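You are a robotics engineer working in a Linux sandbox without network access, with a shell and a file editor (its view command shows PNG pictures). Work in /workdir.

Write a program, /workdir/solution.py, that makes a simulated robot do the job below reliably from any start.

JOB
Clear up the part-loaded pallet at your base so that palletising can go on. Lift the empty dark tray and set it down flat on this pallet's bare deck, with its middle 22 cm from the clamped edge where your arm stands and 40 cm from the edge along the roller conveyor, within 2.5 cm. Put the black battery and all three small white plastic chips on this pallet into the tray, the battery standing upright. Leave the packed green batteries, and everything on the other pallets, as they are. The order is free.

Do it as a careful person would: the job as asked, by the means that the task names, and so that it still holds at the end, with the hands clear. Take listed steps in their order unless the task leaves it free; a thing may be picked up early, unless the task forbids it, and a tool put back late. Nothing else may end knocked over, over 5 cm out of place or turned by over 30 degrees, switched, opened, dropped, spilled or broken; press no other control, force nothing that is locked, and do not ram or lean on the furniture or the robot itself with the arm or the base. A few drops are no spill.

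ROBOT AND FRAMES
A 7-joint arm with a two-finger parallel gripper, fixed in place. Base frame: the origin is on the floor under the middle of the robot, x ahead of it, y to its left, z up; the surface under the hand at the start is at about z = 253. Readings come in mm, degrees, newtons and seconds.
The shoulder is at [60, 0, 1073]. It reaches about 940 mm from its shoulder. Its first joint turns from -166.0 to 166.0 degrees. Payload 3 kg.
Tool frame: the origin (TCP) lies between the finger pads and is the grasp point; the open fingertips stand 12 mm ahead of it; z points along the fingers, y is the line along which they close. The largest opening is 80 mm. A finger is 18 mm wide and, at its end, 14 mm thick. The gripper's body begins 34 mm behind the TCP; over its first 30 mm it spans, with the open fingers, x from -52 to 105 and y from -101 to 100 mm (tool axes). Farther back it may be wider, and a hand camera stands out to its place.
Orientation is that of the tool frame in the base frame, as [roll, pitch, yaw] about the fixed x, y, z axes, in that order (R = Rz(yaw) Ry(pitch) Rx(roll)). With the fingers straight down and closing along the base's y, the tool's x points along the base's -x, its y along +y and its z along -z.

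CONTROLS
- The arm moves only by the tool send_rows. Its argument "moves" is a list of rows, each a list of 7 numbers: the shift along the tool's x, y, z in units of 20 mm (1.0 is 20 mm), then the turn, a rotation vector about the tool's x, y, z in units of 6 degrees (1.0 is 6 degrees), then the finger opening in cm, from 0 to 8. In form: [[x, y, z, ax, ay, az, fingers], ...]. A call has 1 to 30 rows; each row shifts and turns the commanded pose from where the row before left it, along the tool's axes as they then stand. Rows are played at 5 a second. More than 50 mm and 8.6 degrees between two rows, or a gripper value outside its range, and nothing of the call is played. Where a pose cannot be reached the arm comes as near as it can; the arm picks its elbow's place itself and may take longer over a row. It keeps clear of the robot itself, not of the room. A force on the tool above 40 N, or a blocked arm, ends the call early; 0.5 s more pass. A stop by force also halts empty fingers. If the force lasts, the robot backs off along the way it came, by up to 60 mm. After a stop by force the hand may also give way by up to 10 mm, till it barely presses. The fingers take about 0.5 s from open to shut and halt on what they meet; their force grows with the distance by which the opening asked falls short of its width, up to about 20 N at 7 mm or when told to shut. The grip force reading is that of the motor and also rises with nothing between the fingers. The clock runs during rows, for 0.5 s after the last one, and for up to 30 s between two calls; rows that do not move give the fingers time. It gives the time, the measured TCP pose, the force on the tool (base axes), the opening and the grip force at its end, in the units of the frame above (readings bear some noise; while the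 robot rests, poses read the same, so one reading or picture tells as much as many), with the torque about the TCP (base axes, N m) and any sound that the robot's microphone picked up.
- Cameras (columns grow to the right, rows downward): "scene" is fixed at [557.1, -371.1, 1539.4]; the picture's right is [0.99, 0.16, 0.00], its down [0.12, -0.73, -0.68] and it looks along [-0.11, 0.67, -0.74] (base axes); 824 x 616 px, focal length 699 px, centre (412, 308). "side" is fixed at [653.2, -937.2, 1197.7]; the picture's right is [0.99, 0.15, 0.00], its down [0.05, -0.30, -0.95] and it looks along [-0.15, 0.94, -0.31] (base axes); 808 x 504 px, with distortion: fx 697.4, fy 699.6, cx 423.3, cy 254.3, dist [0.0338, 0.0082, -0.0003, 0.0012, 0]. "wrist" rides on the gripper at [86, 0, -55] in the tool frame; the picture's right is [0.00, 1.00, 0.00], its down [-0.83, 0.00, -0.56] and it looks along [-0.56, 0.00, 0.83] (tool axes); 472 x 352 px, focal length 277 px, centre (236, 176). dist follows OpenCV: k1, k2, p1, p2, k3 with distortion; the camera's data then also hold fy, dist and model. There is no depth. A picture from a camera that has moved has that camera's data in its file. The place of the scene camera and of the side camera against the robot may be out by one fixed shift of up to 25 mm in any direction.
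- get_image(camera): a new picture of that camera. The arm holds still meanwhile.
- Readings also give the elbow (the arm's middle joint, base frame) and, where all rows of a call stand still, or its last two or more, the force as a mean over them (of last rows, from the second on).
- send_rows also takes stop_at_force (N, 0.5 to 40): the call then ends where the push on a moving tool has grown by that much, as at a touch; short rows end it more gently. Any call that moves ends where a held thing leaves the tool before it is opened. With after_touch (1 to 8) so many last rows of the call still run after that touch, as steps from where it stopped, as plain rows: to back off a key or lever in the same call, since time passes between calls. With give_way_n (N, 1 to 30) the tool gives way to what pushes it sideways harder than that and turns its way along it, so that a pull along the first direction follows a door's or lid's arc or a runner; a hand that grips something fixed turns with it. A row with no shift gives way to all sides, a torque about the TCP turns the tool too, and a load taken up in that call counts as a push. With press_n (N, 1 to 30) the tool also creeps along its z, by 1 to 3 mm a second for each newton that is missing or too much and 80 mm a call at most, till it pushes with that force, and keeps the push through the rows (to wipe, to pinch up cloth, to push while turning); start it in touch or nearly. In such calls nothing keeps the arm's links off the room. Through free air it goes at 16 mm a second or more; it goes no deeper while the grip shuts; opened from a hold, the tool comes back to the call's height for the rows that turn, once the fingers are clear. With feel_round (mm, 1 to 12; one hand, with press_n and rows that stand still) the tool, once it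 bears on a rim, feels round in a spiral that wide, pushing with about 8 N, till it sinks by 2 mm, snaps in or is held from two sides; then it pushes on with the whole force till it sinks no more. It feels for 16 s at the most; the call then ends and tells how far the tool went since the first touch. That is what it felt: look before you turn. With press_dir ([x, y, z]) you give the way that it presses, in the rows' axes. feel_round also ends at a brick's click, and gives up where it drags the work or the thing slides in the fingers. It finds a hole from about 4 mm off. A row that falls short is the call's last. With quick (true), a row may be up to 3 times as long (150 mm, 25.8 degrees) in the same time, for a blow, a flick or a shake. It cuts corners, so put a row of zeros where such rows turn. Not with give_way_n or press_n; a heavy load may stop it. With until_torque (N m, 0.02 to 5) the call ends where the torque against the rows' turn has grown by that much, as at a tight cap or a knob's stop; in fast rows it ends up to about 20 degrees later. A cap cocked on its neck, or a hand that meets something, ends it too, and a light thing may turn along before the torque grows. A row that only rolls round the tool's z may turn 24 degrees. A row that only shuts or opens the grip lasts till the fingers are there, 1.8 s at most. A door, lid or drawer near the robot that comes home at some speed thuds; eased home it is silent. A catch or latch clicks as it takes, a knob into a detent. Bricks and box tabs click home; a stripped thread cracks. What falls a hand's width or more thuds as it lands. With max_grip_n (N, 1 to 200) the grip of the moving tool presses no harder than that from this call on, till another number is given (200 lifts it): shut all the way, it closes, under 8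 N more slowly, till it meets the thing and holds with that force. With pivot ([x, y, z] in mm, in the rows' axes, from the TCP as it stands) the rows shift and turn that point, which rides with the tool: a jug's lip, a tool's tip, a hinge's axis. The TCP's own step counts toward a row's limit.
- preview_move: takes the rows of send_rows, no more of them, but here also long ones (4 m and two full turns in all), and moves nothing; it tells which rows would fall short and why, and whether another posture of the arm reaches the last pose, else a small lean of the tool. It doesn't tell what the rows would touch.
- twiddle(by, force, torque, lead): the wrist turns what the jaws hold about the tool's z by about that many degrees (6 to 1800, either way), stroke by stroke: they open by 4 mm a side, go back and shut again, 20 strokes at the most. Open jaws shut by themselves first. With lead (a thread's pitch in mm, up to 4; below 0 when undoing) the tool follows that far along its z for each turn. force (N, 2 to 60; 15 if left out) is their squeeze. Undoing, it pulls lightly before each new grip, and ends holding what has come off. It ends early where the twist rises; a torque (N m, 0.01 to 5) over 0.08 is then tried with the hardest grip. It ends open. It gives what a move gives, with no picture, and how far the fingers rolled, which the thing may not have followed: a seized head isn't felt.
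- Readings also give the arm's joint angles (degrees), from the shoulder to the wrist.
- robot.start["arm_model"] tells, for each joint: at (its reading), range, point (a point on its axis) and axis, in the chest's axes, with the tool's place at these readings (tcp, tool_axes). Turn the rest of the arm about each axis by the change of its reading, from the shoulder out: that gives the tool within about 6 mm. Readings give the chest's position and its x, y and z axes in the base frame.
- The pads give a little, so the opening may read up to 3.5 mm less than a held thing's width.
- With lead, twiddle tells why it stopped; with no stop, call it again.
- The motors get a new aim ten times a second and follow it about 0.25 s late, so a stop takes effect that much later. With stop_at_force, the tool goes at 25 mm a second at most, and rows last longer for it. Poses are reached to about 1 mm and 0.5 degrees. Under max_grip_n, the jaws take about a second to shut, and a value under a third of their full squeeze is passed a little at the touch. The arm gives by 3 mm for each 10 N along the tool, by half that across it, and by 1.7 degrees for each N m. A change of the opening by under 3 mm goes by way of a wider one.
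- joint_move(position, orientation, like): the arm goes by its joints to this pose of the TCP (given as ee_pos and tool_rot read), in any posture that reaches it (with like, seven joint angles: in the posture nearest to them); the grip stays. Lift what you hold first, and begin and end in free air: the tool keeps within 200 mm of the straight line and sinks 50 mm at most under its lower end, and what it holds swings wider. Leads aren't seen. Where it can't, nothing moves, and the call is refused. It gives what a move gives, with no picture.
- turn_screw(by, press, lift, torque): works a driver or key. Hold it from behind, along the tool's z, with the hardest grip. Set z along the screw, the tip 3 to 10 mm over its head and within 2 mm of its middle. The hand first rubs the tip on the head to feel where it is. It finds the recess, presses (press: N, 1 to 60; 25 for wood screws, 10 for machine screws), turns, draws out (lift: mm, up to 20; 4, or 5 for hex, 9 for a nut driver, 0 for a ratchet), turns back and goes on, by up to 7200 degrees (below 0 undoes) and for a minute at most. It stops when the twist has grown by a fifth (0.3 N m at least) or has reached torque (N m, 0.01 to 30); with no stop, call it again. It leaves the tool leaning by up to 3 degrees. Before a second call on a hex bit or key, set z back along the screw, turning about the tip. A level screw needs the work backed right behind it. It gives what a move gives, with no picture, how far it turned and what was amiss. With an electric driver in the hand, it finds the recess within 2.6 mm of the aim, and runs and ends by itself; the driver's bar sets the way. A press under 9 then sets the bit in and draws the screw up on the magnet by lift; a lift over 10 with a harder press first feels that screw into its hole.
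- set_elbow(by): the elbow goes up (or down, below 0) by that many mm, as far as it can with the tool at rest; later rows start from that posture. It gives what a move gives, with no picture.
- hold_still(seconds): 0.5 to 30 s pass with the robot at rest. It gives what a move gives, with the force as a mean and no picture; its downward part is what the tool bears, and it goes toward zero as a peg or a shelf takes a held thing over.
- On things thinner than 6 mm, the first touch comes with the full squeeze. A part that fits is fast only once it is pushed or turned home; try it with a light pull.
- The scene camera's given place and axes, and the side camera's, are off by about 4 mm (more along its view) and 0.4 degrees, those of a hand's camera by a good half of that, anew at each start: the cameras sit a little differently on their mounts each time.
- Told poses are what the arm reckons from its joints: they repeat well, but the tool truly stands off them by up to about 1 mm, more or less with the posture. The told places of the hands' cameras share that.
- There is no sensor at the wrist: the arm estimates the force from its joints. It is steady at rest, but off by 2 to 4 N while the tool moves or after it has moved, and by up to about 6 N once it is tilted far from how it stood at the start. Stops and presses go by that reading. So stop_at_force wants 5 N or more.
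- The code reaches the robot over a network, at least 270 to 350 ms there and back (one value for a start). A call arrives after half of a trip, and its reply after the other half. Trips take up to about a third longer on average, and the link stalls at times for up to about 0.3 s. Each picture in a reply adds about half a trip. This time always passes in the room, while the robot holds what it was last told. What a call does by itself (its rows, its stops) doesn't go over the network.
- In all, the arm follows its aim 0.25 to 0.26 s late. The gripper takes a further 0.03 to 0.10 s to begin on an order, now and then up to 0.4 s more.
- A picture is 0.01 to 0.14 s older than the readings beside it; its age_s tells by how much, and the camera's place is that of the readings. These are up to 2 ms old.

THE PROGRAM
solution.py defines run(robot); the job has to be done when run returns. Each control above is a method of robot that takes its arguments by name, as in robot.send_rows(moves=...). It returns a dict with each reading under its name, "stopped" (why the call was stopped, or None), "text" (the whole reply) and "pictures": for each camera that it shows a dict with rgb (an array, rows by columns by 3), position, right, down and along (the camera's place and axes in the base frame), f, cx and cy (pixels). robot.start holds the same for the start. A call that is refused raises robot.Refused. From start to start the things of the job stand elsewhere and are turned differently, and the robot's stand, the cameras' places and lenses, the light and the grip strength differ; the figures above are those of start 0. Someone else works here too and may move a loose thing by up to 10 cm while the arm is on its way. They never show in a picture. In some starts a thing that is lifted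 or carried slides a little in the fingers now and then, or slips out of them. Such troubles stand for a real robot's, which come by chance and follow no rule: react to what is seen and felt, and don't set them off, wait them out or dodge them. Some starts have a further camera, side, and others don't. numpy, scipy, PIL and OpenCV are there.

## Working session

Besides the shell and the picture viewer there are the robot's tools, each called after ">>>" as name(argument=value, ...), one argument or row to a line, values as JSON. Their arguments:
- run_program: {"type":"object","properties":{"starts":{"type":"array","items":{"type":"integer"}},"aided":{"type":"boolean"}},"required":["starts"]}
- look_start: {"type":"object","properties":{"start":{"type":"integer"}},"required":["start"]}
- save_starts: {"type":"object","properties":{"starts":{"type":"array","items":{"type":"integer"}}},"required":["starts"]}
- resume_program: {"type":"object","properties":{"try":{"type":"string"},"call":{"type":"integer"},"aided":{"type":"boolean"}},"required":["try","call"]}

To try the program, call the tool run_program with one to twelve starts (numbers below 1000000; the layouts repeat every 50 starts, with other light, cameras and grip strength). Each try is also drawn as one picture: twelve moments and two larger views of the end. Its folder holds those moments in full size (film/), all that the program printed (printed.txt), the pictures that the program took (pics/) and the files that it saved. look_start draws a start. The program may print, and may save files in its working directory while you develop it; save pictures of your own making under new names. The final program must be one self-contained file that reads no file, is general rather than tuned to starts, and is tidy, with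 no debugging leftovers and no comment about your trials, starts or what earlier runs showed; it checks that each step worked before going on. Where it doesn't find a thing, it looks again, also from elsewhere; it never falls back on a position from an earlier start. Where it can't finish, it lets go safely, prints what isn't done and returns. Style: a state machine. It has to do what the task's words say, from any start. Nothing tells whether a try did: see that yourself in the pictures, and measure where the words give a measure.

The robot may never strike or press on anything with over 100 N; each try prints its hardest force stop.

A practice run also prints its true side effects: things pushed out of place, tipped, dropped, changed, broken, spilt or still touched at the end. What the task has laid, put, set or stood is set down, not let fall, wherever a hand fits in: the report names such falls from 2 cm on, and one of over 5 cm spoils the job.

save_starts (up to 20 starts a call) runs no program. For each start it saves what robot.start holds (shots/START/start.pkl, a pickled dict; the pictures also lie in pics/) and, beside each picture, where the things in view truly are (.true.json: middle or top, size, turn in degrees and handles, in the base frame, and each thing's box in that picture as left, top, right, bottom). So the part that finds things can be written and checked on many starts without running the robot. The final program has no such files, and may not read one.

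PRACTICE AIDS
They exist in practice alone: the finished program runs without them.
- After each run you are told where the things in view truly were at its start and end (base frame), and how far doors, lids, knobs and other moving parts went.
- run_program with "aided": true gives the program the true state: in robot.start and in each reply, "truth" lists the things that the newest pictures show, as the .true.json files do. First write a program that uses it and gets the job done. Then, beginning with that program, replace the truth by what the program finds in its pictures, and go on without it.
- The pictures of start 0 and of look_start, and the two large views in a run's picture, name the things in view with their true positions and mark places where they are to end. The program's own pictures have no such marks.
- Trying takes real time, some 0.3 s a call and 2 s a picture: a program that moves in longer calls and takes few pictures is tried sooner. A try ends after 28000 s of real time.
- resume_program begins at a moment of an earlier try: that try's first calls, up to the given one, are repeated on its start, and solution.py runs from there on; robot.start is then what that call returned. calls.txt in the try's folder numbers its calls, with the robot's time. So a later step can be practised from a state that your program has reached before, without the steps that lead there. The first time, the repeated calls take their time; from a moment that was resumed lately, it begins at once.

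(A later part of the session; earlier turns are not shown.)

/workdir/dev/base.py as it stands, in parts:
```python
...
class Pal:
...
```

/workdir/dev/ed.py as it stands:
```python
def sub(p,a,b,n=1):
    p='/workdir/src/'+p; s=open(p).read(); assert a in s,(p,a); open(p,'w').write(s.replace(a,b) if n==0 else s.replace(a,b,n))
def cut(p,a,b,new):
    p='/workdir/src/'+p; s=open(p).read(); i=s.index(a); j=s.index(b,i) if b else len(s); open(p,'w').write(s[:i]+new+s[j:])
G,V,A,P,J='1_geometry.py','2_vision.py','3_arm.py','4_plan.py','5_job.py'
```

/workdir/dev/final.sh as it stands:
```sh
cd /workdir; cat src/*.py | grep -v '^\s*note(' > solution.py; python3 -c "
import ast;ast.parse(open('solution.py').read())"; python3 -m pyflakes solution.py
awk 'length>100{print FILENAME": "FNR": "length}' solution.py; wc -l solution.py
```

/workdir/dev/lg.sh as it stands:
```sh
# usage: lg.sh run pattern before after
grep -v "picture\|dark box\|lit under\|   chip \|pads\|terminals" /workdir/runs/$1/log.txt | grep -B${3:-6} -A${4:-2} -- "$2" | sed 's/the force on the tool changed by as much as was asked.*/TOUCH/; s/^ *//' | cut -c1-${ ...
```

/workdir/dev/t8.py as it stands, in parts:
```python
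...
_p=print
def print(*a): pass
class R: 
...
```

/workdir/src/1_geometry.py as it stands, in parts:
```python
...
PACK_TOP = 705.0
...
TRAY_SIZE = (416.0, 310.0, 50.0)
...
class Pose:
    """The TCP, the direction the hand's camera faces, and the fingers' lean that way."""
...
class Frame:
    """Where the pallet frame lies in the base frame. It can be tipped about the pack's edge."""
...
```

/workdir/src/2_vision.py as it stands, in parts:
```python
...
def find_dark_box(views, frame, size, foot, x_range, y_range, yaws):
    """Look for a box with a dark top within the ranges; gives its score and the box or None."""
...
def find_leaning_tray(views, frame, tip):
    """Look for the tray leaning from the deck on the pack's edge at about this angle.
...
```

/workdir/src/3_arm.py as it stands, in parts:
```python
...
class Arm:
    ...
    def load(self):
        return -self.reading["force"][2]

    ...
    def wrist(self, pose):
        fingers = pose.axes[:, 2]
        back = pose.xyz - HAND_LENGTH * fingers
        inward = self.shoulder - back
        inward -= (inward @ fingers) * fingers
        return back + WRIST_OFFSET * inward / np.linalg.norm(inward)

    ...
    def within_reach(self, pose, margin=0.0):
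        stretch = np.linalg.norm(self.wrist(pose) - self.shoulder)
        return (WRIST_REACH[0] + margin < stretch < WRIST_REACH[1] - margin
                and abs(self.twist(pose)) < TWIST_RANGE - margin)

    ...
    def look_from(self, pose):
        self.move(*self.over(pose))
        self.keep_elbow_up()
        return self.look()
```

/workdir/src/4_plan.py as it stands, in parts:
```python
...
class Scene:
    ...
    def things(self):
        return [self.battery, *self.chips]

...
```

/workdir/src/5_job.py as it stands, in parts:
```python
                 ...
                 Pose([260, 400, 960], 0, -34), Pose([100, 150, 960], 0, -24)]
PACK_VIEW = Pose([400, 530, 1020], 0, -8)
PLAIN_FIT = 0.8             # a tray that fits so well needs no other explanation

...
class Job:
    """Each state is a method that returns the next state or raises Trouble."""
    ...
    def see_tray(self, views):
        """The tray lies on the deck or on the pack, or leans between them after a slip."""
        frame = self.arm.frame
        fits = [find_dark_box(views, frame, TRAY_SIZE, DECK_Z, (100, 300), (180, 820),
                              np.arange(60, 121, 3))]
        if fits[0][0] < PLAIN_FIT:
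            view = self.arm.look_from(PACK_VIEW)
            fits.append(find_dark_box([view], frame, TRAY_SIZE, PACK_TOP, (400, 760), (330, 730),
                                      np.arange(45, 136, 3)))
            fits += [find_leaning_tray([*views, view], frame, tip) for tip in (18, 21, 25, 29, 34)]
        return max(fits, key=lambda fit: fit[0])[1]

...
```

>>> run_program(
  starts=[121,122,124,126,127,129,130,131,132,133,134,135],
)

```text
start 121: the program ran to its end; ended at 362 s after 160 calls; force stops 0; side effects: none; picture: runs/026_start121/film.png
truly, at the start (base frame, mm): dark tray middle [679.0, 537.0, 730.0], turned -45.0 degrees; near left pallet top [441.0, 252.0, 620.0], turned -45.0 degrees; plastic chip middle [243.0, 454.0, 622.0], turned 96.0 degrees; plastic chip middle [399.0, 107.0, 622.0], turned -29.0 degrees; plastic chip middle [103.0, 494.0, 622.0], turned -120.0 degrees; battery middle [239.0, 342.0, 667.0], turned -60.0 degrees; light green battery middle [566.0, 484.0, 662.0], turned -45.0 degrees; light green battery middle [647.0, 403.0, 662.0], turned -45.0 degrees; light green battery middle [485.0, 565.0, 662.0], turned -45.0 degrees
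truly, at the end (base frame, mm): dark tray middle [527.0, 205.0, 645.0], turned -45.0 degrees; near left pallet top [441.0, 252.0, 620.0], turned -45.0 degrees; plastic chip middle [400.0, 302.0, 626.0], turned 120.0 degrees; plastic chip middle [356.0, 260.0, 626.0], turned -24.0 degrees; plastic chip middle [389.0, 205.0, 626.0], turned -153.0 degrees; battery middle [530.0, 208.0, 671.0], turned -105.0 degrees
truly, parts that move: pallet clamp slides from 0 (shut) to 45 (open) mm: -0.2 at the start, -0.2 to -0.2 on the way, -0.2 at the end
APPROACH: it no longer lies where it was seen
The tray is in its place and holds the battery and all the chips.
troubles 1 t 361.5

start 122: the program ran to its end; ended at 414 s after 192 calls; force stops 0; side effects: none; picture: runs/026_start122/film.png
truly, at the start (base frame, mm): dark tray middle [860.0, -150.0, 730.0], turned -90.0 degrees; near left pallet top [490.0, -184.0, 620.0], turned -90.0 degrees; plastic chip middle [457.0, -110.0, 622.0], turned 3.0 degrees; plastic chip middle [414.0, -382.0, 622.0], turned 65.0 degrees; plastic chip middle [388.0, 225.0, 622.0], turned -168.0 degrees; battery middle [429.0, -5.0, 667.0], turned -34.0 degrees; pallet clamp middle [277.0, -480.0, 581.0], slid to -0.2 (shut 0.0, open 45.0)
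truly, at the end (base frame, mm): dark tray middle [520.0, -281.0, 645.0], turned -90.0 degrees; near left pallet top [490.0, -184.0, 620.0], turned -90.0 degrees; plastic chip middle [440.0, -119.0, 626.0], turned -58.0 degrees; plastic chip middle [442.0, -441.0, 626.0], turned 88.0 degrees; plastic chip middle [561.0, -118.0, 626.0], turned 118.0 degrees; battery middle [520.0, -278.0, 671.0], turned -36.0 degrees
truly, parts that move: pallet clamp slides from 0 (shut) to 45 (open) mm: -0.2 at the start, -0.2 to -0.2 on the way, -0.2 at the end
CARRY: a move was cut short: stopped in row 7: the held thing left the tool; the commanded pose is now the measured one
APPROACH: it no longer lies where it was seen
The tray is in its place and holds the battery and all the chips.
troubles 2 t 413.3

start 124: the program ran to its end; ended at 364 s after 165 calls; force stops 0; side effects: none; picture: runs/026_start124/film.png
truly, at the start (base frame, mm): dark tray middle [679.0, 538.0, 730.0], turned -45.0 degrees; near left pallet top [441.0, 252.0, 620.0], turned -45.0 degrees; plastic chip middle [484.0, 379.0, 622.0], turned -110.0 degrees; plastic chip middle [417.0, 190.0, 622.0], turned 71.0 degrees; plastic chip middle [256.0, 560.0, 622.0], turned 50.0 degrees; battery middle [317.0, 345.0, 667.0], turned 117.0 degrees; pallet clamp middle [500.0, -108.0, 581.0], slid to -0.2 (shut 0.0, open 45.0)
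truly, at the end (base frame, mm): dark tray middle [528.0, 205.0, 645.0], turned -45.0 degrees; near left pallet top [441.0, 252.0, 620.0], turned -45.0 degrees; plastic chip middle [469.0, 376.0, 626.0], turned -60.0 degrees; plastic chip middle [583.0, 35.0, 626.0], turned 122.0 degrees; plastic chip middle [434.0, 328.0, 626.0], turned -18.0 degrees; battery middle [527.0, 207.0, 671.0], turned 119.0 degrees
truly, parts that move: pallet clamp slides from 0 (shut) to 45 (open) mm: -0.2 at the start, -0.2 to -0.2 on the way, -0.2 at the end
The tray is in its place and holds the battery and all the chips.
troubles 0 t 363.5

start 126: the program ran to its end; ended at 351 s after 159 calls; force stops 0; side effects: none; picture: runs/026_start126/film.png
truly, at the start (base frame, mm): dark tray middle [714.0, 502.0, 730.0], turned -45.0 degrees; near left pallet top [477.0, 217.0, 620.0], turned -45.0 degrees; plastic chip middle [367.0, 219.0, 622.0], turned -7.0 degrees; plastic chip middle [538.0, -9.0, 622.0], turned 157.0 degrees; plastic chip middle [116.0, 519.0, 622.0], turned 117.0 degrees; battery middle [223.0, 446.0, 667.0], turned 85.0 degrees; light green battery middle [682.0, 368.0, 662.0], turned -45.0 degrees; light green battery middle [601.0, 449.0, 662.0], turned -45.0 degrees
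truly, at the end (base frame, mm): dark tray middle [566.0, 173.0, 645.0], turned -45.0 degrees; near left pallet top [477.0, 217.0, 620.0], turned -45.0 degrees; plastic chip middle [495.0, 328.0, 626.0], turned -32.0 degrees; plastic chip middle [620.0, 5.0, 626.0], turned 178.0 degrees; plastic chip middle [396.0, 229.0, 626.0], turned 120.0 degrees; battery middle [565.0, 175.0, 671.0], turned 86.0 degrees
truly, parts that move: pallet clamp slides from 0 (shut) to 45 (open) mm: -0.2 at the start, -0.2 to -0.2 on the way, -0.2 at the end
APPROACH: it no longer lies where it was seen
The tray is in its place and holds the battery and all the chips.
troubles 1 t 350.6

start 127: the program ran to its end; ended at 340 s after 149 calls; force stops 0; side effects: none; picture: runs/026_start127/film.png
truly, at the start (base frame, mm): dark tray middle [679.0, 537.0, 730.0], turned -45.0 degrees; near left pallet top [441.0, 252.0, 620.0], turned -45.0 degrees; plastic chip middle [372.0, 419.0, 622.0], turned 88.0 degrees; plastic chip middle [473.0, 210.0, 622.0], turned -63.0 degrees; plastic chip middle [373.0, 533.0, 622.0], turned 35.0 degrees; battery middle [139.0, 505.0, 667.0], turned 158.0 degrees
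truly, at the end (base frame, mm): dark tray middle [532.0, 207.0, 645.0], turned -45.0 degrees; near left pallet top [441.0, 252.0, 620.0], turned -45.0 degrees; plastic chip middle [446.0, 351.0, 626.0], turned -21.0 degrees; plastic chip middle [365.0, 266.0, 626.0], turned 161.0 degrees; plastic chip middle [517.0, 363.0, 626.0], turned 37.0 degrees; battery middle [536.0, 208.0, 671.0], turned 157.0 degrees
truly, parts that move: pallet clamp slides from 0 (shut) to 45 (open) mm: -0.2 at the start, -0.2 to -0.2 on the way, -0.2 at the end
The tray is in its place and holds the battery and all the chips.
troubles 0 t 339.6

start 129: the program ran to its end; ended at 381 s after 160 calls; force stops 1, the hardest at 40 N; side effects: none; picture: runs/026_start129/film.png
truly, at the start (base frame, mm): dark tray middle [860.0, -100.0, 730.0], turned -90.0 degrees; near left pallet top [490.0, -134.0, 620.0], turned -90.0 degrees; plastic chip middle [508.0, 1.0, 622.0], turned 142.0 degrees; plastic chip middle [460.0, -374.0, 622.0], turned -167.0 degrees; plastic chip middle [476.0, 299.0, 622.0], turned 11.0 degrees; battery middle [600.0, 224.0, 667.0], turned -54.0 degrees
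truly, at the end (base frame, mm): dark tray middle [519.0, -228.0, 645.0], turned -90.0 degrees; near left pallet top [490.0, -134.0, 620.0], turned -90.0 degrees; plastic chip middle [576.0, -61.0, 626.0], turned 117.0 degrees; plastic chip middle [459.0, -387.0, 626.0], turned -105.0 degrees; plastic chip middle [437.0, -68.0, 626.0], turned -60.0 degrees; battery middle [517.0, -224.0, 671.0], turned -53.0 degrees
truly, parts that move: pallet clamp slides from 0 (shut) to 45 (open) mm: -0.2 at the start, -0.2 to -0.2 on the way, -0.2 at the end
GRIP: the fingers missed it
The tray is in its place and holds the battery and all the chips.
troubles 1 t 380.0

start 130: the program ran to its end; ended at 379 s after 161 calls; force stops 0; side effects: none; picture: runs/026_start130/film.png
truly, at the start (base frame, mm): dark tray middle [679.0, 537.0, 730.0], turned -45.0 degrees; near left pallet top [441.0, 252.0, 620.0], turned -45.0 degrees; plastic chip middle [274.0, 313.0, 622.0], turned -19.0 degrees; plastic chip middle [499.0, -4.0, 622.0], turned 4.0 degrees; plastic chip middle [229.0, 583.0, 622.0], turned -144.0 degrees; battery middle [202.0, 462.0, 667.0], turned 92.0 degrees; light green battery middle [404.0, 646.0, 662.0], turned -45.0 degrees; light green battery middle [485.0, 565.0, 662.0], turned -45.0 degrees; light green battery middle [323.0, 727.0, 662.0], turned -45.0 degrees; light green battery middle [455.0, 695.0, 662.0], turned -45.0 degrees; light green battery middle [566.0, 484.0, 662.0], turned -45.0 degrees; pallet clamp middle [47.0, 344.0, 581.0], slid to -0.2 (shut 0.0, open 45.0)
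truly, at the end (base frame, mm): dark tray middle [525.0, 205.0, 645.0], turned -45.0 degrees; near left pallet top [441.0, 252.0, 620.0], turned -45.0 degrees; plastic chip middle [467.0, 372.0, 626.0], turned -15.0 degrees; plastic chip middle [584.0, 34.0, 626.0], turned -17.0 degrees; plastic chip middle [369.0, 272.0, 626.0], turned 149.0 degrees; battery middle [524.0, 207.0, 671.0], turned 92.0 degrees
truly, parts that move: pallet clamp slides from 0 (shut) to 45 (open) mm: -0.2 at the start, -0.2 to -0.2 on the way, -0.2 at the end
GRIP: the fingers missed it
The tray is in its place and holds the battery and all the chips.
troubles 1 t 378.5

start 131: the program ran to its end; ended at 410 s after 177 calls; force stops 0; side effects: none; picture: runs/026_start131/film.png
truly, at the start (base frame, mm): dark tray middle [714.0, 502.0, 730.0], turned -45.0 degrees; near left pallet top [477.0, 216.0, 620.0], turned -45.0 degrees; plastic chip middle [299.0, 457.0, 622.0], turned 56.0 degrees; plastic chip middle [471.0, 148.0, 622.0], turned 22.0 degrees; plastic chip middle [251.0, 677.0, 622.0], turned -57.0 degrees; battery middle [332.0, 330.0, 667.0], turned -1.0 degrees
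truly, at the end (base frame, mm): dark tray middle [565.0, 170.0, 645.0], turned -45.0 degrees; near left pallet top [477.0, 216.0, 620.0], turned -45.0 degrees; plastic chip middle [479.0, 310.0, 626.0], turned -17.0 degrees; plastic chip middle [621.0, -1.0, 626.0], turned -16.0 degrees; plastic chip middle [394.0, 226.0, 626.0], turned -44.0 degrees; battery middle [560.0, 167.0, 671.0], turned 0.0 degrees
truly, parts that move: pallet clamp slides from 0 (shut) to 45 (open) mm: -0.2 at the start, -0.2 to -0.2 on the way, -0.2 at the end
APPROACH: it no longer lies where it was seen
CARRY: a move was cut short: stopped in row 16: the held thing left the tool; the commanded pose is now the measured one
The tray is in its place and holds the battery and all the chips.
troubles 2 t 409.1

start 132: the program ran to its end; ended at 428 s after 181 calls; force stops 0; side effects: none; picture: runs/026_start132/film.png
truly, at the start (base frame, mm): dark tray middle [749.0, 467.0, 730.0], turned -45.0 degrees; near left pallet top [512.0, 181.0, 620.0], turned -45.0 degrees; plastic chip middle [424.0, 128.0, 622.0], turned 161.0 degrees; plastic chip middle [660.0, 118.0, 622.0], turned 96.0 degrees; plastic chip middle [307.0, 629.0, 622.0], turned 171.0 degrees; battery middle [426.0, 257.0, 667.0], turned -7.0 degrees
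truly, at the end (base frame, mm): dark tray middle [597.0, 136.0, 645.0], turned -45.0 degrees; near left pallet top [512.0, 181.0, 620.0], turned -45.0 degrees; plastic chip middle [652.0, -32.0, 626.0], turned 162.0 degrees; plastic chip middle [693.0, 14.0, 626.0], turned 126.0 degrees; plastic chip middle [521.0, 292.0, 626.0], turned 154.0 degrees; battery middle [592.0, 137.0, 671.0], turned -7.0 degrees
truly, parts that move: pallet clamp slides from 0 (shut) to 45 (open) mm: -0.2 at the start, -0.2 to -0.2 on the way, -0.2 at the end
The tray is in its place and holds the battery and all the chips.
troubles 0 t 426.9

start 133: the program ran to its end; ended at 359 s after 160 calls; force stops 1, the hardest at 40 N; side effects: none; picture: runs/026_start133/film.png
truly, at the start (base frame, mm): dark tray middle [750.0, 537.0, 730.0], turned -45.0 degrees; near left pallet top [512.0, 252.0, 620.0], turned -45.0 degrees; plastic chip middle [137.0, 396.0, 622.0], turned 159.0 degrees; plastic chip middle [423.0, 148.0, 622.0], turned 126.0 degrees; plastic chip middle [372.0, 601.0, 622.0], turned 13.0 degrees; battery middle [473.0, 412.0, 667.0], turned -157.0 degrees; light green battery middle [556.0, 565.0, 662.0], turned -45.0 degrees
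truly, at the end (base frame, mm): dark tray middle [597.0, 207.0, 645.0], turned -45.0 degrees; near left pallet top [512.0, 252.0, 620.0], turned -45.0 degrees; plastic chip middle [478.0, 321.0, 626.0], turned 160.0 degrees; plastic chip middle [650.0, 39.0, 626.0], turned 124.0 degrees; plastic chip middle [537.0, 375.0, 626.0], turned -49.0 degrees; battery middle [598.0, 208.0, 671.0], turned -156.0 degrees
truly, parts that move: pallet clamp slides from 0 (shut) to 45 (open) mm: -0.2 at the start, -0.2 to -0.2 on the way, -0.2 at the end
The tray is in its place and holds the battery and all the chips.
troubles 0 t 358.1

start 134: the program ran to its end; ended at 293 s after 128 calls; force stops 0; side effects: none; picture: runs/026_start134/film.png
truly, at the start (base frame, mm): dark tray middle [860.0, -100.0, 730.0], turned -90.0 degrees; near left pallet top [490.0, -134.0, 620.0], turned -90.0 degrees; plastic chip middle [497.0, -106.0, 622.0], turned 34.0 degrees; plastic chip middle [366.0, -531.0, 622.0], turned -103.0 degrees; plastic chip middle [578.0, 351.0, 622.0], turned -146.0 degrees; battery middle [401.0, 160.0, 667.0], turned -118.0 degrees
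truly, at the end (base frame, mm): dark tray middle [520.0, -227.0, 645.0], turned -90.0 degrees; near left pallet top [490.0, -134.0, 620.0], turned -90.0 degrees; plastic chip middle [561.0, -66.0, 626.0], turned 79.0 degrees; plastic chip middle [437.0, -388.0, 626.0], turned -99.0 degrees; plastic chip middle [601.0, -68.0, 626.0], turned -102.0 degrees; battery middle [523.0, -221.0, 671.0], turned -118.0 degrees
truly, parts that move: pallet clamp slides from 0 (shut) to 45 (open) mm: -0.2 at the start, -0.2 to -0.2 on the way, -0.2 at the end
The tray is in its place and holds the battery and all the chips.
troubles 0 t 292.7

start 135: the program ran to its end; ended at 374 s after 160 calls; force stops 0; side effects: none; picture: runs/026_start135/film.png
truly, at the start (base frame, mm): dark tray middle [860.0, -100.0, 730.0], turned -90.0 degrees; near left pallet top [490.0, -134.0, 620.0], turned -90.0 degrees; plastic chip middle [427.0, 243.0, 622.0], turned -121.0 degrees; plastic chip middle [396.0, -452.0, 622.0], turned 36.0 degrees; plastic chip middle [458.0, 143.0, 622.0], turned 104.0 degrees; battery middle [431.0, 2.0, 667.0], turned 143.0 degrees
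truly, at the end (base frame, mm): dark tray middle [520.0, -228.0, 645.0], turned -90.0 degrees; near left pallet top [490.0, -134.0, 620.0], turned -90.0 degrees; plastic chip middle [539.0, -66.0, 626.0], turned 107.0 degrees; plastic chip middle [440.0, -391.0, 626.0], turned 81.0 degrees; plastic chip middle [579.0, -68.0, 626.0], turned 103.0 degrees; battery middle [521.0, -227.0, 671.0], turned -105.0 degrees
truly, parts that move: pallet clamp slides from 0 (shut) to 45 (open) mm: -0.2 at the start, -0.2 to -0.2 on the way, -0.2 at the end
GRIP: the fingers missed it
The tray is in its place and holds the battery and all the chips.
troubles 1 t 373.2
```

```bash
cd /workdir && for s in 129 133; do echo "-- $s"; grep -n "stopped" runs/026_start$s/log.txt | grep -v "as much as was asked" | cut -c1-260; sh dev/lg.sh 026_start$s "40 N\|above\|over 40\|too" 4 3; done
```

```text
-- 129
35:    # 20 send_rows [212.1 626.4 633. ] F [-0.1, -0.1, 0.0] w 44.10 stopped in row 9: the force on the tool passed its limit at 40 N (the readings are from after the stop); the c []
== approach call 15 t=19.7 Pose([ 398.9  528.2 1021. ] h-0 l-8) w 80.00 F [-0.7, -0.4, -0.9] q [ -3  24  -7  91   2  72 -10]
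errand  Box([210.1 631.6] 135 z620) Pose([210.1 631.6 632. ] h135 l0) room 46.00 -> Box([180. 730.] 135 z620) Pose([180. 730. 634.] h135 l0)
close look Box([211.6 626.6] 135 z620) [ 1.5 -5. ] 0.00
== grip call 17 t=29.4 Pose([210.9 632.  701.9] h135 l-0) w 44.10 F [-0.6, -0.4, -0.3] q [  -5   35    2  140  -18    5 -120]
# 20 send_rows [212.1 626.4 633. ] F [-0.1, -0.1, 0.0] w 44.10 stopped in row 9: the force on the tool passed its limit at 40 N (the readings are from after the stop); the c []
== carry call 21 t=40.8 Pose([212.2 626.5 633. ] h135 l-0) w 16.50 F [0.0, 0.1, 0.0] q [  -3   48   -1  133  -19   -1 -119]
== set_down call 23 t=44.7 Pose([179.4 729.9 646.5] h135 l0) w 16.50 F [-0.9, -1.1, 0.4] q [  11   44   -1  138  -16   -2 -108]
== survey call 26 t=50.1 Pose([180.  729.7 673.6] h135 l-0) w 44.40 F [0.3, -1.5, 0.5] q [  11   39    0  141  -17    0 -108]
--
== approach call 35 t=66.4 Pose([ 399.   531.  1019.1] h1 l-8) w 80.00 F [0.6, -1.4, -0.3] q [ -1  24  -8  92   2  72 -10]
errand  Box([161.3 254.8] 0 z620) Pose([161.3 254.8 632. ] h0 l0) room 46.00 -> Box([160.  70.] 0 z620) Pose([160.  70. 634.] h-0 l0)
close look Box([161.  254.4] 0 z620) [-0.4 -0.5] 0.00
== grip call 37 t=74.2 Pose([161.8 257.2 701. ] h-0 l0) w 44.10 F [-0.5, -0.8, -1.1] q [-33  42  -8 122  19  17 -56]
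# 40 send_rows [160.6 253.7 633.1] F [-0.6, -1.1, 0.3] w 44.10 stopped in row 7: TOUCH
== carry call 41 t=86.2 Pose([160.6 253.7 633.2] h0 l-0) w 16.50 F [-0.7, -1.1, 0.2] q [-35  53  -5 115  19  12 -57]
== set_down call 43 t=91.2 Pose([160.2  69.9 646.7] h-0 l-0) w 16.50 F [0.3, -0.6, -0.6] q [-47  65  -8  82  14  33 -62]
== survey call 46 t=96.7 Pose([159.7  69.9 674.1] h0 l0) w 44.40 F [-0.5, -1.5, 0.3] q [-47  61  -8  85  13  34 -62]
--
== carry_tray call 59 t=124.3 Pose([413.1 528.2 723.5] h90 l0) w 2.90 F [0.3, -1.1, 0.1] q [-16  51   8  97 -11  33 -92]
sag 7.91 783.60 5.00
sag 7.91 824.50 6.10
== lay_tray call 62 t=135.8 Pose([ 73.4 399.7 823.1] h90 l0) w 5.80 F [-1.0, -0.4, -4.7] q [ -45    6    8  158   -3   16 -124]
# 65 send_rows [ 72.2 399.5 638.8] F [0.4, -0.1, -4.1] w 2.90 stopped in row 5: TOUCH
== survey call 67 t=151.6 Pose([ 72.  399.8 698.6] h90 l-0) w 49.90 F [0.1, -2.2, -0.7] q [ -37   33   -1  151   -9   -4 -119]
== choose call 73 t=162.2 Pose([ 169.8  760.3 1060.6] h-0 l-24) w 79.80 F [0.7, -1.1, -0.5] q [ -7  -6  22 124   8  85  12]
== approach call 74 t=162.2 Pose([ 169.8  760.3 1060.6] h-0 l-24) w 79.80 F [0.7, -1.1, -0.5] q [ -7  -6  22 124   8  85  12]
errand  Box([160.1  72.9] 0 z620) Pose([160.1  72.9 632. ] h0 l0) room 19.17 -> Box([159.9 241.1] 68 z623) Pose([159.9 241.1 641. ] h68 l0)
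close look Box([159.7  72.4] 0 z620) [-0.4 -0.5] 0.00
== grip call 76 t=170.8 Pose([162.8  72.8 699.4] h0 l0) w 43.80 F [1.0, -0.2, -0.3] q [-53  57  -2  88   3  35 -56]
# 79 send_rows [160.5  71.8 633.1] F [-0.9, -1.1, 0.5] w 43.80 stopped in row 9: TOUCH
== carry call 80 t=182.5 Pose([160.1  72.8 633.3] h-0 l0) w 16.20 F [-0.4, -1.3, -0.2] q [-53  66  -1  82   3  32 -56]
== set_down call 82 t=188.2 Pose([159.7 241.2 652.8] h67 l-0) w 16.20 F [-0.7, -1.1, -0.8] q [-54  50   7 116 -21  15 -96]
== survey call 85 t=193.6 Pose([159.7 241.  680.8] h68 l0) w 44.40 F [-0.7, -1.1, -0.1] q [-55  46   8 118 -21  17 -97]
--
== approach call 92 t=204.7 Pose([ 170.5  760.4 1060.1] h-0 l-24) w 80.00 F [0.5, -1.5, -0.8] q [-14  -6  29 124   8  85  11]
errand  Box([178.9 734.2] 135 z620) Pose([178.9 734.2 632. ] h135 l0) room 31.08 -> Box([179.3 560.9] 112 z623) Pose([179.3 560.9 641. ] h112 l0)
close look Box([180.4 729.9] 135 z620) [ 1.5 -4.3] 0.00
== grip call 94 t=215.2 Pose([178.8 732.9 702.3] h135 l-0) w 44.10 F [-0.3, -2.1, -0.2] q [ -4  35   9 140 -48   7 -84]
# 97 send_rows [180.4 730.4 632.9] F [1.2, -2.1, -0.2] w 44.10 stopped in row 10: TOUCH
PRINT GRIP: the fingers missed it
== recover call 98 t=227.6 Pose([179.9 729.9 633. ] h135 l-0) w 0.00 F [0.1, -2.0, -0.9] q [  5  48   0 132 -52   0 -78]
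== survey call 99 t=230.8 Pose([178.7 729.8 799.4] h135 l-0) w 8.10 F [0.5, -0.5, 0.6] q [-22  19  30 148 -32  18 -98]
--
close look Box([303.8 848.8] 126 z620) [ 3.3 -3.7] -0.58
== grip call 109 t=252.0 Pose([300.9 853.2 772.1] h127 l0) w 80.00 F [1.0, -0.7, 0.0] q [  8  36  14 118 -17  28 -92]
== carry call 112 t=259.8 Pose([303.6 847.8 689.3] h126 l-0) w 65.00 F [-1.8, -1.3, -0.7] q [ 10  48  10 112 -20  22 -90]
== set_down call 115 t=270.4 Pose([219.9 400.  733.4] h127 l0) w 65.00 F [-0.5, -1.4, -15.0] q [ -40   35   10  130  -20   16 -139]
# 116 send_rows [220.2 400.3 693.2] F [-1.8, -1.3, -10.2] w 65.00 stopped in row 25: TOUCH
== survey call 118 t=279.5 Pose([219.8 400.6 732.6] h126 l-0) w 80.00 F [-0.2, 0.7, -1.6] q [ -39   35   10  130  -21   16 -137]
== choose call 124 t=291.2 Pose([ 170.7  759.9 1059.4] h-0 l-24) w 80.00 F [0.6, -0.4, -0.9] q [ -6  -6  21 124   8  85  12]
== approach call 125 t=291.2 Pose([ 170.7  759.9 1059.4] h-0 l-24) w 80.00 F [0.6, -0.4, -0.9] q [ -6  -6  21 124   8  85  12]
errand  Box([230.3 731.4] 132 z620) Pose([230.3 731.4 632. ] h132 l0) room 29.67 -> Box([279.2 561.3] 110 z623) Pose([279.2 561.3 641. ] h110 l0)
close look Box([232.2 727. ] 135 z620) [ 1.9 -4.4] 3.00
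== grip call 127 t=301.6 Pose([230.9 730.6 702.4] h132 l-0) w 44.10 F [0.8, -0.5, -1.0] q [ -6  38  12 132 -38  12 -91]
# 130 send_rows [231.7 727.  632.9] F [-1.1, -1.2, -0.3] w 44.10 stopped in row 7: TOUCH
== carry call 131 t=312.9 Pose([231.8 727.2 632.8] h132 l-0) w 16.50 F [-0.5, -0.7, -1.1] q [  0  50   5 126 -42   6 -88]
== set_down call 133 t=317.8 Pose([279.2 561.  654. ] h109 l-0) w 16.50 F [-0.4, -0.9, -0.7] q [-21  49   9 121 -33  12 -92]
== survey call 136 t=323.3 Pose([278.7 561.5 681.2] h110 l-0) w 44.40 F [-0.2, -0.7, -0.2] q [-23  44  11 124 -32  14 -93]
--
== approach call 143 t=334.7 Pose([ 169.6  280.  1060.5] h0 l-24) w 80.00 F [0.8, -0.2, -2.0] q [-33  10  -2 105 -13  85 -32]
errand  Box([177.1 928.2] 0 z620) Pose([177.1 928.2 632. ] h0 l0) room 46.00 -> Box([139.5 560.7] -68 z623) Pose([139.5 560.7 641. ] h-68 l0)
close look Box([177.9 927.2] 3 z620) [ 0.8 -1. ] 3.00
== grip call 145 t=345.3 Pose([179.6 927.4 699.5] h-0 l-0) w 44.10 F [-0.8, -0.3, -0.7] q [ 21  41  11 127 -28  15  56]
# 148 send_rows [177.4 927.4 633.1] F [1.2, -0.5, 0.8] w 44.10 stopped in row 9: TOUCH
== carry call 149 t=356.8 Pose([177.4 927.5 633.2] h-0 l-0) w 16.50 F [0.5, -1.2, 0.0] q [ 24  51   7 121 -31  10  59]
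== set_down call 151 t=364.4 Pose([139.2 560.1 653.8] h-67 l-0) w 16.50 F [1.6, -0.7, 0.1] q [-10  42  -3 146 -15  -9  70]
== survey call 154 t=369.8 Pose([139.6 561.2 681.3] h-67 l0) w 43.50 F [1.3, -1.5, -1.0] q [-11  36  -2 149 -15  -6  69]
-- 133
201:    # 134 send_rows [ 64.6 858.1 638.3] F [-2.2, 0.6, -1.9] w 8.00 stopped in row 9: the force on the tool passed its limit at 40 N (the readings are from after the stop); the c []
close look Box([274.4 636.1] 158 z620) [2.2 5.2] -0.69
== grip call 17 t=25.1 Pose([273.1 631.4 773. ] h-21 l-0) w 79.90 F [-1.0, 0.1, -1.1] q [ 49  34  -4 120   5  26  18]
== carry call 20 t=32.8 Pose([275.1 636.5 687.8] h-22 l0) w 65.00 F [-3.8, -1.7, 6.3] q [ 48  47  -3 114   5  20  19]
== set_down call 22 t=38.2 Pose([180.7 749.1 730.8] h-21 l-0) w 65.00 F [0.3, -0.3, -14.1] q [ 61  33  -2 134   6  13  30]
# 23 send_rows [180.8 749.5 688.1] F [0.6, 1.8, -14.5] w 65.00 stopped in row 25: TOUCH
== survey call 25 t=47.3 Pose([181.  749.6 728.5] h-22 l0) w 79.90 F [0.0, -1.0, -0.8] q [ 62  34  -3 133   5  13  32]
== choose call 33 t=59.3 Pose([ 400.2  530.2 1020.6] h0 l-8) w 79.90 F [-0.3, 0.5, 0.2] q [ 44  39 -10  68   5  81 -11]
== approach call 34 t=59.3 Pose([ 400.2  530.2 1020.6] h0 l-8) w 79.90 F [-0.3, 0.5, 0.2] q [ 44  39 -10  68   5  81 -11]
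errand  Box([ 55.4 483.2] 72 z620) Pose([ 55.4 483.2 632. ] h72 l0) room 46.00 -> Box([100.  90.] 72 z620) Pose([100.  90. 634.] h72 l0)
close look Box([ 53.8 480.7] 75 z620) [-1.6 -2.5] 3.00
== grip call 36 t=66.7 Pose([ 55.5 483.  702.8] h72 l0) w 44.00 F [0.6, -0.3, -0.2] q [  23   32    0  150    6   -2 -100]
# 39 send_rows [ 53.6 480.8 632.3] F [-0.1, -1.8, 1.2] w 44.00 stopped in row 10: TOUCH
== carry call 40 t=77.9 Pose([ 53.5 481.  632.5] h72 l-0) w 16.20 F [-0.7, -1.0, 0.2] q [ 22  46   1 144   4 -10 -99]
== set_down call 42 t=85.6 Pose([101.   89.9 646.9] h72 l0) w 16.20 F [0.7, -1.0, -0.7] q [ -11   64    3   85   -5   31 -122]
== survey call 45 t=90.8 Pose([100.   91.  674.2] h72 l0) w 44.20 F [-0.6, -0.8, -0.4] q [ -10   60    2   87   -4   33 -123]
--
sag 7.28 784.80 5.80
sag 8.22 821.10 5.50
sag 8.84 826.00 5.60
== lay_tray call 62 t=129.8 Pose([ 75.2 399.1 826.4] h90 l-0) w 5.90 F [0.2, -0.9, -6.2] q [  -3   13   15  147  -10   21 -114]
# 65 send_rows [ 71.5 400.  638.6] F [-1.1, -1.7, -4.2] w 2.90 stopped in row 5: TOUCH
== survey call 67 t=145.6 Pose([ 70.5 399.7 698.2] h90 l-0) w 49.80 F [0.0, 0.5, -0.9] q [   6   36    3  141  -21    4 -106]
== choose call 73 t=156.1 Pose([ 169.7  759.8 1060.7] h-0 l-24) w 79.80 F [-0.8, 0.0, -0.8] q [ 33   6  26 111   3  87  13]
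== approach call 74 t=156.1 Pose([ 169.7  759.8 1060.7] h-0 l-24) w 79.80 F [-0.8, 0.0, -0.8] q [ 33   6  26 111   3  87  13]
errand  Box([100.6  97.6] 72 z620) Pose([100.6  97.6 632. ] h72 l0) room 24.00 -> Box([137.8 243.1] 72 z623) Pose([137.8 243.1 641. ] h72 l0)
close look Box([99.6 92.5] 75 z620) [-1.  -5.1] 3.00
== grip call 76 t=164.7 Pose([100.2  98.  699.3] h72 l0) w 43.80 F [-0.7, -1.1, 0.2] q [ -14   56    6   91   -9   34 -120]
# 79 send_rows [ 99.   92.7 632.2] F [-0.2, -0.6, 1.3] w 43.80 stopped in row 11: TOUCH
== carry call 80 t=176.5 Pose([ 98.8  92.6 632.2] h72 l0) w 16.20 F [0.3, -0.8, 0.3] q [ -14   66    6   84  -10   31 -120]
== set_down call 82 t=181.1 Pose([138.3 243.6 653.4] h72 l0) w 16.20 F [-0.7, -1.0, 1.7] q [  -3   53    5  108  -13   19 -105]
== survey call 85 t=186.3 Pose([137.7 242.8 680.4] h72 l0) w 44.20 F [0.4, -0.6, 0.5] q [  -3   49    5  110  -11   21 -106]
--
close look Box([180.4 750.9] 159 z620) [-1.2  1.2] -0.27
== grip call 94 t=201.2 Pose([180.4 750.1 773.5] h-21 l-0) w 79.90 F [0.9, -1.8, 0.7] q [ 49  26   7 135 -10  19  41]
== carry call 97 t=208.9 Pose([179.7 750.  688.5] h-21 l-0) w 65.00 F [0.4, -3.6, 4.6] q [ 53  40   3 130 -12  10  44]
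== set_down call 99 t=216.9 Pose([216.1 403.2 732.3] h-22 l0) w 65.00 F [-0.5, -1.3, -14.2] q [ 15  39   5 119  -9  22   4]
# 100 send_rows [216.8 403.3 692.4] F [1.5, -0.7, -10.2] w 65.00 stopped in row 23: TOUCH
== survey call 102 t=225.8 Pose([216.1 403.  732.1] h-21 l0) w 79.90 F [-0.8, -0.3, -0.3] q [ 14  40   6 119  -9  22   3]
== choose call 108 t=234.6 Pose([ 170.2  760.  1059.6] h-0 l-24) w 79.90 F [0.4, -0.4, -0.4] q [ 31   6  28 111   3  87  14]
== approach call 109 t=234.6 Pose([ 170.2  760.  1059.6] h-0 l-24) w 79.90 F [0.4, -0.4, -0.4] q [ 31   6  28 111   3  87  14]
errand  Box([336.7 839.8] 135 z620) Pose([336.7 839.8 632. ] h-15 l0) room 12.51 -> Box([297.2 563.4] 68 z623) Pose([297.2 563.4 641. ] h-83 l0)
close look Box([338.9 840.1] 141 z620) [2.2 0.3] 6.00
== grip call 111 t=242.8 Pose([337.4 840.7 703.3] h-15 l-0) w 44.00 F [-0.1, -0.5, 0.2] q [ 50  57  14  91 -20  35  44]
# 114 send_rows [339.3 840.3 632.4] F [0.7, -1.2, 0.3] w 44.00 stopped in row 8: TOUCH
== carry call 115 t=253.8 Pose([339.3 840.2 632.4] h-15 l0) w 18.20 F [1.0, -1.8, 0.3] q [ 52  67  12  83 -20  32  44]
== set_down call 117 t=260.4 Pose([297.9 563.6 654. ] h-82 l-0) w 18.20 F [0.4, -0.5, -0.6] q [ 38  54   0 105   0  21  76]
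== survey call 120 t=265.6 Pose([296.2 563.5 680.4] h-83 l0) w 44.20 F [-0.2, -0.8, -0.4] q [ 38  50   0 108   0  22  76]
--
== approach call 127 t=275.7 Pose([ 168.8  280.1 1059.7] h-0 l-24) w 79.90 F [-0.5, 0.2, -1.9] q [ 10  21   3  90 -13  90 -30]
errand RAKE Box([ 29.2 860.8] 108 z620) Pose([ 17.3 860.8 634.2] h180 l18) room 5.03 -> Box([114.2 860.8] 108 z620) Pose([112.3 860.8 634.2] h180 l18)
close look Box([ 30.9 856.9] 108 z620) [ 1.7 -3.9] 0.00
== rake call 130 t=288.5 Pose([ 18.3 860.8 704.9] h180 l18) w 44.00 F [-0.4, 1.4, 0.3] q [  57   34   17  141   -2   22 -150]
# 133 send_rows [ 18.3 856.9 638.3] F [-0.9, -1.0, 1.5] w 8.00 stopped in row 8: TOUCH
# 134 send_rows [ 64.6 858.1 638.3] F [-2.2, 0.6, -1.9] w 8.00 stopped in row 9: the force on the tool passed its limit at 40 N (the readings are from after the stop); the c []
== survey call 135 t=300.4 Pose([ 64.8 858.5 678.3] h180 l18) w 8.00 F [0.9, 0.2, -1.9] q [  56   40   14  132   -5   25 -151]
== choose call 142 t=314.2 Pose([ 171.5  279.7 1059.4] h0 l-24) w 79.90 F [0.2, 1.7, 0.0] q [ 22  22 -11  89  -9  90 -33]
== approach call 143 t=314.2 Pose([ 171.5  279.7 1059.4] h0 l-24) w 79.90 F [0.2, 1.7, 0.0] q [ 22  22 -11  89  -9  90 -33]
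errand  Box([ 62.9 864. ] 108 z620) Pose([ 62.9 864.  632. ] h108 l0) room 12.91 -> Box([217.4 563.1] 108 z623) Pose([217.4 563.1 641. ] h108 l0)
close look Box([ 62.9 860.2] 108 z620) [-0.  -3.7] 0.00
== grip call 145 t=324.0 Pose([ 64.4 864.  702.4] h108 l0) w 44.00 F [1.4, -0.8, -0.5] q [ 67  35   4 142 -30   4 -53]
# 148 send_rows [ 63.1 859.8 632.4] F [0.3, -0.3, 2.1] w 44.00 stopped in row 8: TOUCH
== carry call 149 t=335.2 Pose([ 62.5 859.9 632.4] h108 l-0) w 16.40 F [-0.1, -0.4, 0.3] q [ 73  47  -2 135 -32  -3 -50]
== set_down call 151 t=342.2 Pose([218.9 563.2 653.6] h108 l-0) w 16.40 F [-0.1, -1.0, 0.5] q [ 22  50  10 120 -35  14 -90]
== survey call 154 t=347.4 Pose([217.2 563.6 680.2] h108 l0) w 44.40 F [-0.1, -1.8, 0.4] q [ 20  45  13 122 -35  16 -91]
```

```bash
cd /workdir && python3 - <<'E'
import glob,re
tot={}
for f in sorted(glob.glob('runs/*/log.txt')):
    L=open(f).read().split('\n'); w=None; st=None
    for i,l in enumerate(L):
        m=re.search(r'== (\w+) call.* w ([\d.]+)',l)
        if m:
            st=m.group(1); w=float(m.group(2))
            if st in('carry','carry_tray'):
                k='tray' if st=='carry_tray' else 'battery' if w>50 else 'chip'
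                tot.setdefault(k,[0,0]); tot[k][0]+=1
        if 'left the tool' in l and l.strip().startswith('#') and not f.startswith('runs/022'):
            k='tray' if 'tray' in st else 'battery' if w>50 else 'chip'
            tot[k][1]+=1
            if k!='chip': print(f[5:-8],st,k,l.strip()[:70])
print(tot)
E
```

```text
008_start1 lay_tray tray # 44 send_rows [ 73.3 397.8 744.2] F [-1.7, 1.2, -0.1] w 0.00 stopped 
013_start6 carry battery # 135 send_rows [134.5 652.6 783.3] F [0.5, 0.7, -1.7] w 0.00 stopped 
024_start117 carry_tray tray # 62 send_rows [ 90.  406.2 786.2] F [1.0, 1.0, -0.1] w 0.00 stopped i
026_start122 carry battery # 21 send_rows [130.6 676.3 729.8] F [2.2, 1.5, -0.1] w 0.00 stopped i
{'battery': [118, 2], 'chip': [255, 15], 'tray': [71, 2]}
```

```bash
cd /workdir && cat runs/*/printed.txt | grep -o '^[A-Z_]*: [a-z ]*' | sort | uniq -c | sort -rn; grep -l "GRIP_TRAY" runs/*/printed.txt; grep -h "== carry_tray" runs/02[1346]*/log.txt | grep -o 'Pose([^)]*)' | awk '{print $1,$2,$3,$4}' | sort | head -50 | tr '\n' ';' | cut -c1-1500; sed -n 1,40p dev/t8.py
```

```text
     52 APPROACH: it no longer lies where it was seen
     28 GRIP: the fingers missed it
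     18 CARRY: a move was cut short
     15 SURVEY: the battery was not found
     12 SURVEY: the tray was not found
      9 CARRY_TRAY: 
      8 GRIP_TRAY: it no longer lies where it was seen
      5 CHOOSE: nothing that is due can be gripped
      2 LAY_TRAY: the tray met something on its way down
      2 CHOOSE: a chip was not found
      2 CARRY_TRAY: a move was cut short
      1 SURVEY: the arm fell short of its aim
      1 RECOVER: a move was cut short
      1 CARRY_TRAY: the tray did not come up with the hand
runs/022_start12/printed.txt
runs/022_start5/printed.txt
runs/022_start7/printed.txt
Pose([ 70.3 401.7 638.4];Pose([ 71.5 410.6 639.4];Pose([403. 526.2 724.7] h90;Pose([406.8 525.6 722.7] h90;Pose([407. 530.3 723.5] h90;Pose([407.3 525.9 724.1] h90;Pose([407.5 526.9 725.6] h90;Pose([407.5 527.4 725.3] h90;Pose([407.9 527.8 723.1] h90;Pose([408. 526.8 724.1] h90;Pose([409. 527.8 723.4] h90;Pose([409. 528. 724.7] h90;Pose([409.6 530.5 723.5] h90;Pose([409.7 526.5 724.9] h90;Pose([409.7 528.3 724.2] h90;Pose([409.8 530.1 724.5] h90;Pose([409.8 530.6 723.1] h90;Pose([409.9 527.9 724.7] h90;Pose([410. 528.6 723.7] h90;Pose([410.8 529.5 724.3] h90;Pose([411.9 528.9 724.7] h90;Pose([412. 528. 723.5] h90;Pose([412.2 529.5 723.2] h90;Pose([412.7 528.7 723. ];Pose([413.1 526.4 723.9] h90;Pose([413.1 528.2 723.5] h90;Pose([414.1 528.5 723.7] h90;Pose([414.4 528.1 724.3] h90;Pose([414.7 530.4 723. ];Pose([415.2 527. 724.5] h90;Pose([415.2 528.8 724.6] h90;Pose([416.1 530.2 724.8] h90;Pose([416.9 528.5 723.8] h90;
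import sys,time,pickle,glob; sys.path.insert(0,'/workdir/dev')
exec(''.join(open(f).read() for f in sorted(glob.glob('/workdir/src/*.py'))))
from truth import things
from base import Pal
from multiprocessing import Pool
def note(*a): pass
_p=print
def print(*a): pass
class R: 
    class Refused(Exception): pass
    def preview_move(s,moves): return {}
def one(s):
    ths=things(s); Pl=Pal(ths); r=R(); r.start=pickle.load(open(f'/workdir/shots/{s}/start.pkl','rb')); j=Job(r); f=j.arm.frame=Frame(Pl.o[:2],Pl.yaw)
    B=lambda n,size,foot=620.:[Box(f.from_base(t['centre'])[:2],t['yaw']-f.yaw,size,foot) for t in ths if t['name']==n]
    sc=j.scene=Scene(B('dark tray',TRAY_SIZE,705.)[0],B('battery',BATTERY_SIZE)[0],B('plastic chip',CHIP_SIZE)); out=f'{s:2d} '; t0=time.time()
    for _ in range(20):
        try: st=j.choose()
        except Trouble as t: out+=f'TROUBLE {t} {[x.xy.round() for x in sc.loose]}'; break
        if st is State.DONE: break
        if st is State.GRIP_TRAY: sc.tray=Box(GOAL,90.,TRAY_SIZE); j.tray_laid=True; out+='T '; continue
        e=j.errand; th=e.thing; n='B' if is_battery(th) else 'c'
        if e.raking:
            out+=f'R({th.xy[0]:.0f},{th.xy[1]:.0f}>{e.target.xy[0]:.0f},{e.target.xy[1]:.0f} l{e.grasp.lean} r{e.planner.room(e.grasp):.0f}) '
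        else:
            skew=abs(wrap(e.grasp.heading-th.yaw,180)); room=e.planner.room(e.grasp); path=e.planner.low_path(e.grasp,e.release); top=max(p.xyz[2] for p in path)-e.grasp.xyz[2]
            odd=e.grasp.lean or skew>45 or room<6 or (n=='B' and e.grasp.xyz[2]>689) or (n=='c' and top>70)
            out+=n+('>' if sc.loaded(e.target) else 'p')+(f'({th.xy[0]:.0f},{th.xy[1]:.0f} l{e.grasp.lean} s{skew:.0f} r{room:.0f} z{e.grasp.xyz[2]:.0f} up{top:.0f}) ' if odd else ' ')
            j.set_down_at.append(e.target.xy)
        th.xy,th.yaw,th.foot=e.target.xy,e.target.yaw,e.target.foot
    return out+f'{time.time()-t0:.0f}s'
if __name__=='__main__':
    for o in Pool(4).map(one,range(38)): _p(o)
```

```bash
cd /workdir && python3 - <<'E'
import sys; sys.path.insert(0,'dev')
from ed import *
sub(J,'''PACK_VIEW = Pose([400, 530, 1020], 0, -8)
''','''PACK_VIEWS = [Pose([400, 530, 1020], 0, -8), Pose([330, 400, 1020], 0, 0),
              Pose([330, 660, 1020], 0, 0)]
''')
sub(J,'''        if fits[0][0] < PLAIN_FIT:
            view = self.arm.look_from(PACK_VIEW)
            fits.append(find_dark_box([view], frame, TRAY_SIZE, PACK_TOP, (400, 760), (330, 730),
                                      np.arange(45, 136, 3)))
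            fits += [find_leaning_tray([*views, view], frame, tip) for tip in (18, 21, 25, 29, 34)]
        return''','''        of_pack = []
        for pose in PACK_VIEWS if fits[0][0] < PLAIN_FIT else []:
            of_pack.append(self.arm.look_from(pose))
            fits.append(find_dark_box(of_pack, frame, TRAY_SIZE, PACK_TOP, (400, 760), (330, 730),
                                      np.arange(45, 136, 3)))
            fits += [find_leaning_tray(views + of_pack, frame, tip) for tip in (18, 21, 25, 29, 34)]
            if any(tray for _, tray in fits):
                break
        return''')
E
cat > dev/t9.py <<'E'
exec(open('/workdir/dev/t8.py').read().split('def one')[0])
bad=0; worst=np.zeros(3)
for s in range(38):
    ths=things(s); Pl=Pal(ths); r=R(); r.start=pickle.load(open(f'/workdir/shots/{s}/start.pkl','rb')); j=Job(r); j.arm.frame=Frame(Pl.o[:2],Pl.yaw)
    st=[np.linalg.norm(j.arm.wrist(p)-j.arm.shoulder) for p in PACK_VIEWS]; worst=np.maximum(worst,st)
    bad+=sum(not j.arm.within_reach(p) for p in PACK_VIEWS)
_p(bad,worst)
E
timeout 120 python3 dev/t9.py; sh dev/final.sh 2>&1 | grep -v pyflakes
```

```text
0 [678.56907526 613.03152872 575.65213863]
1300 solution.py
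```

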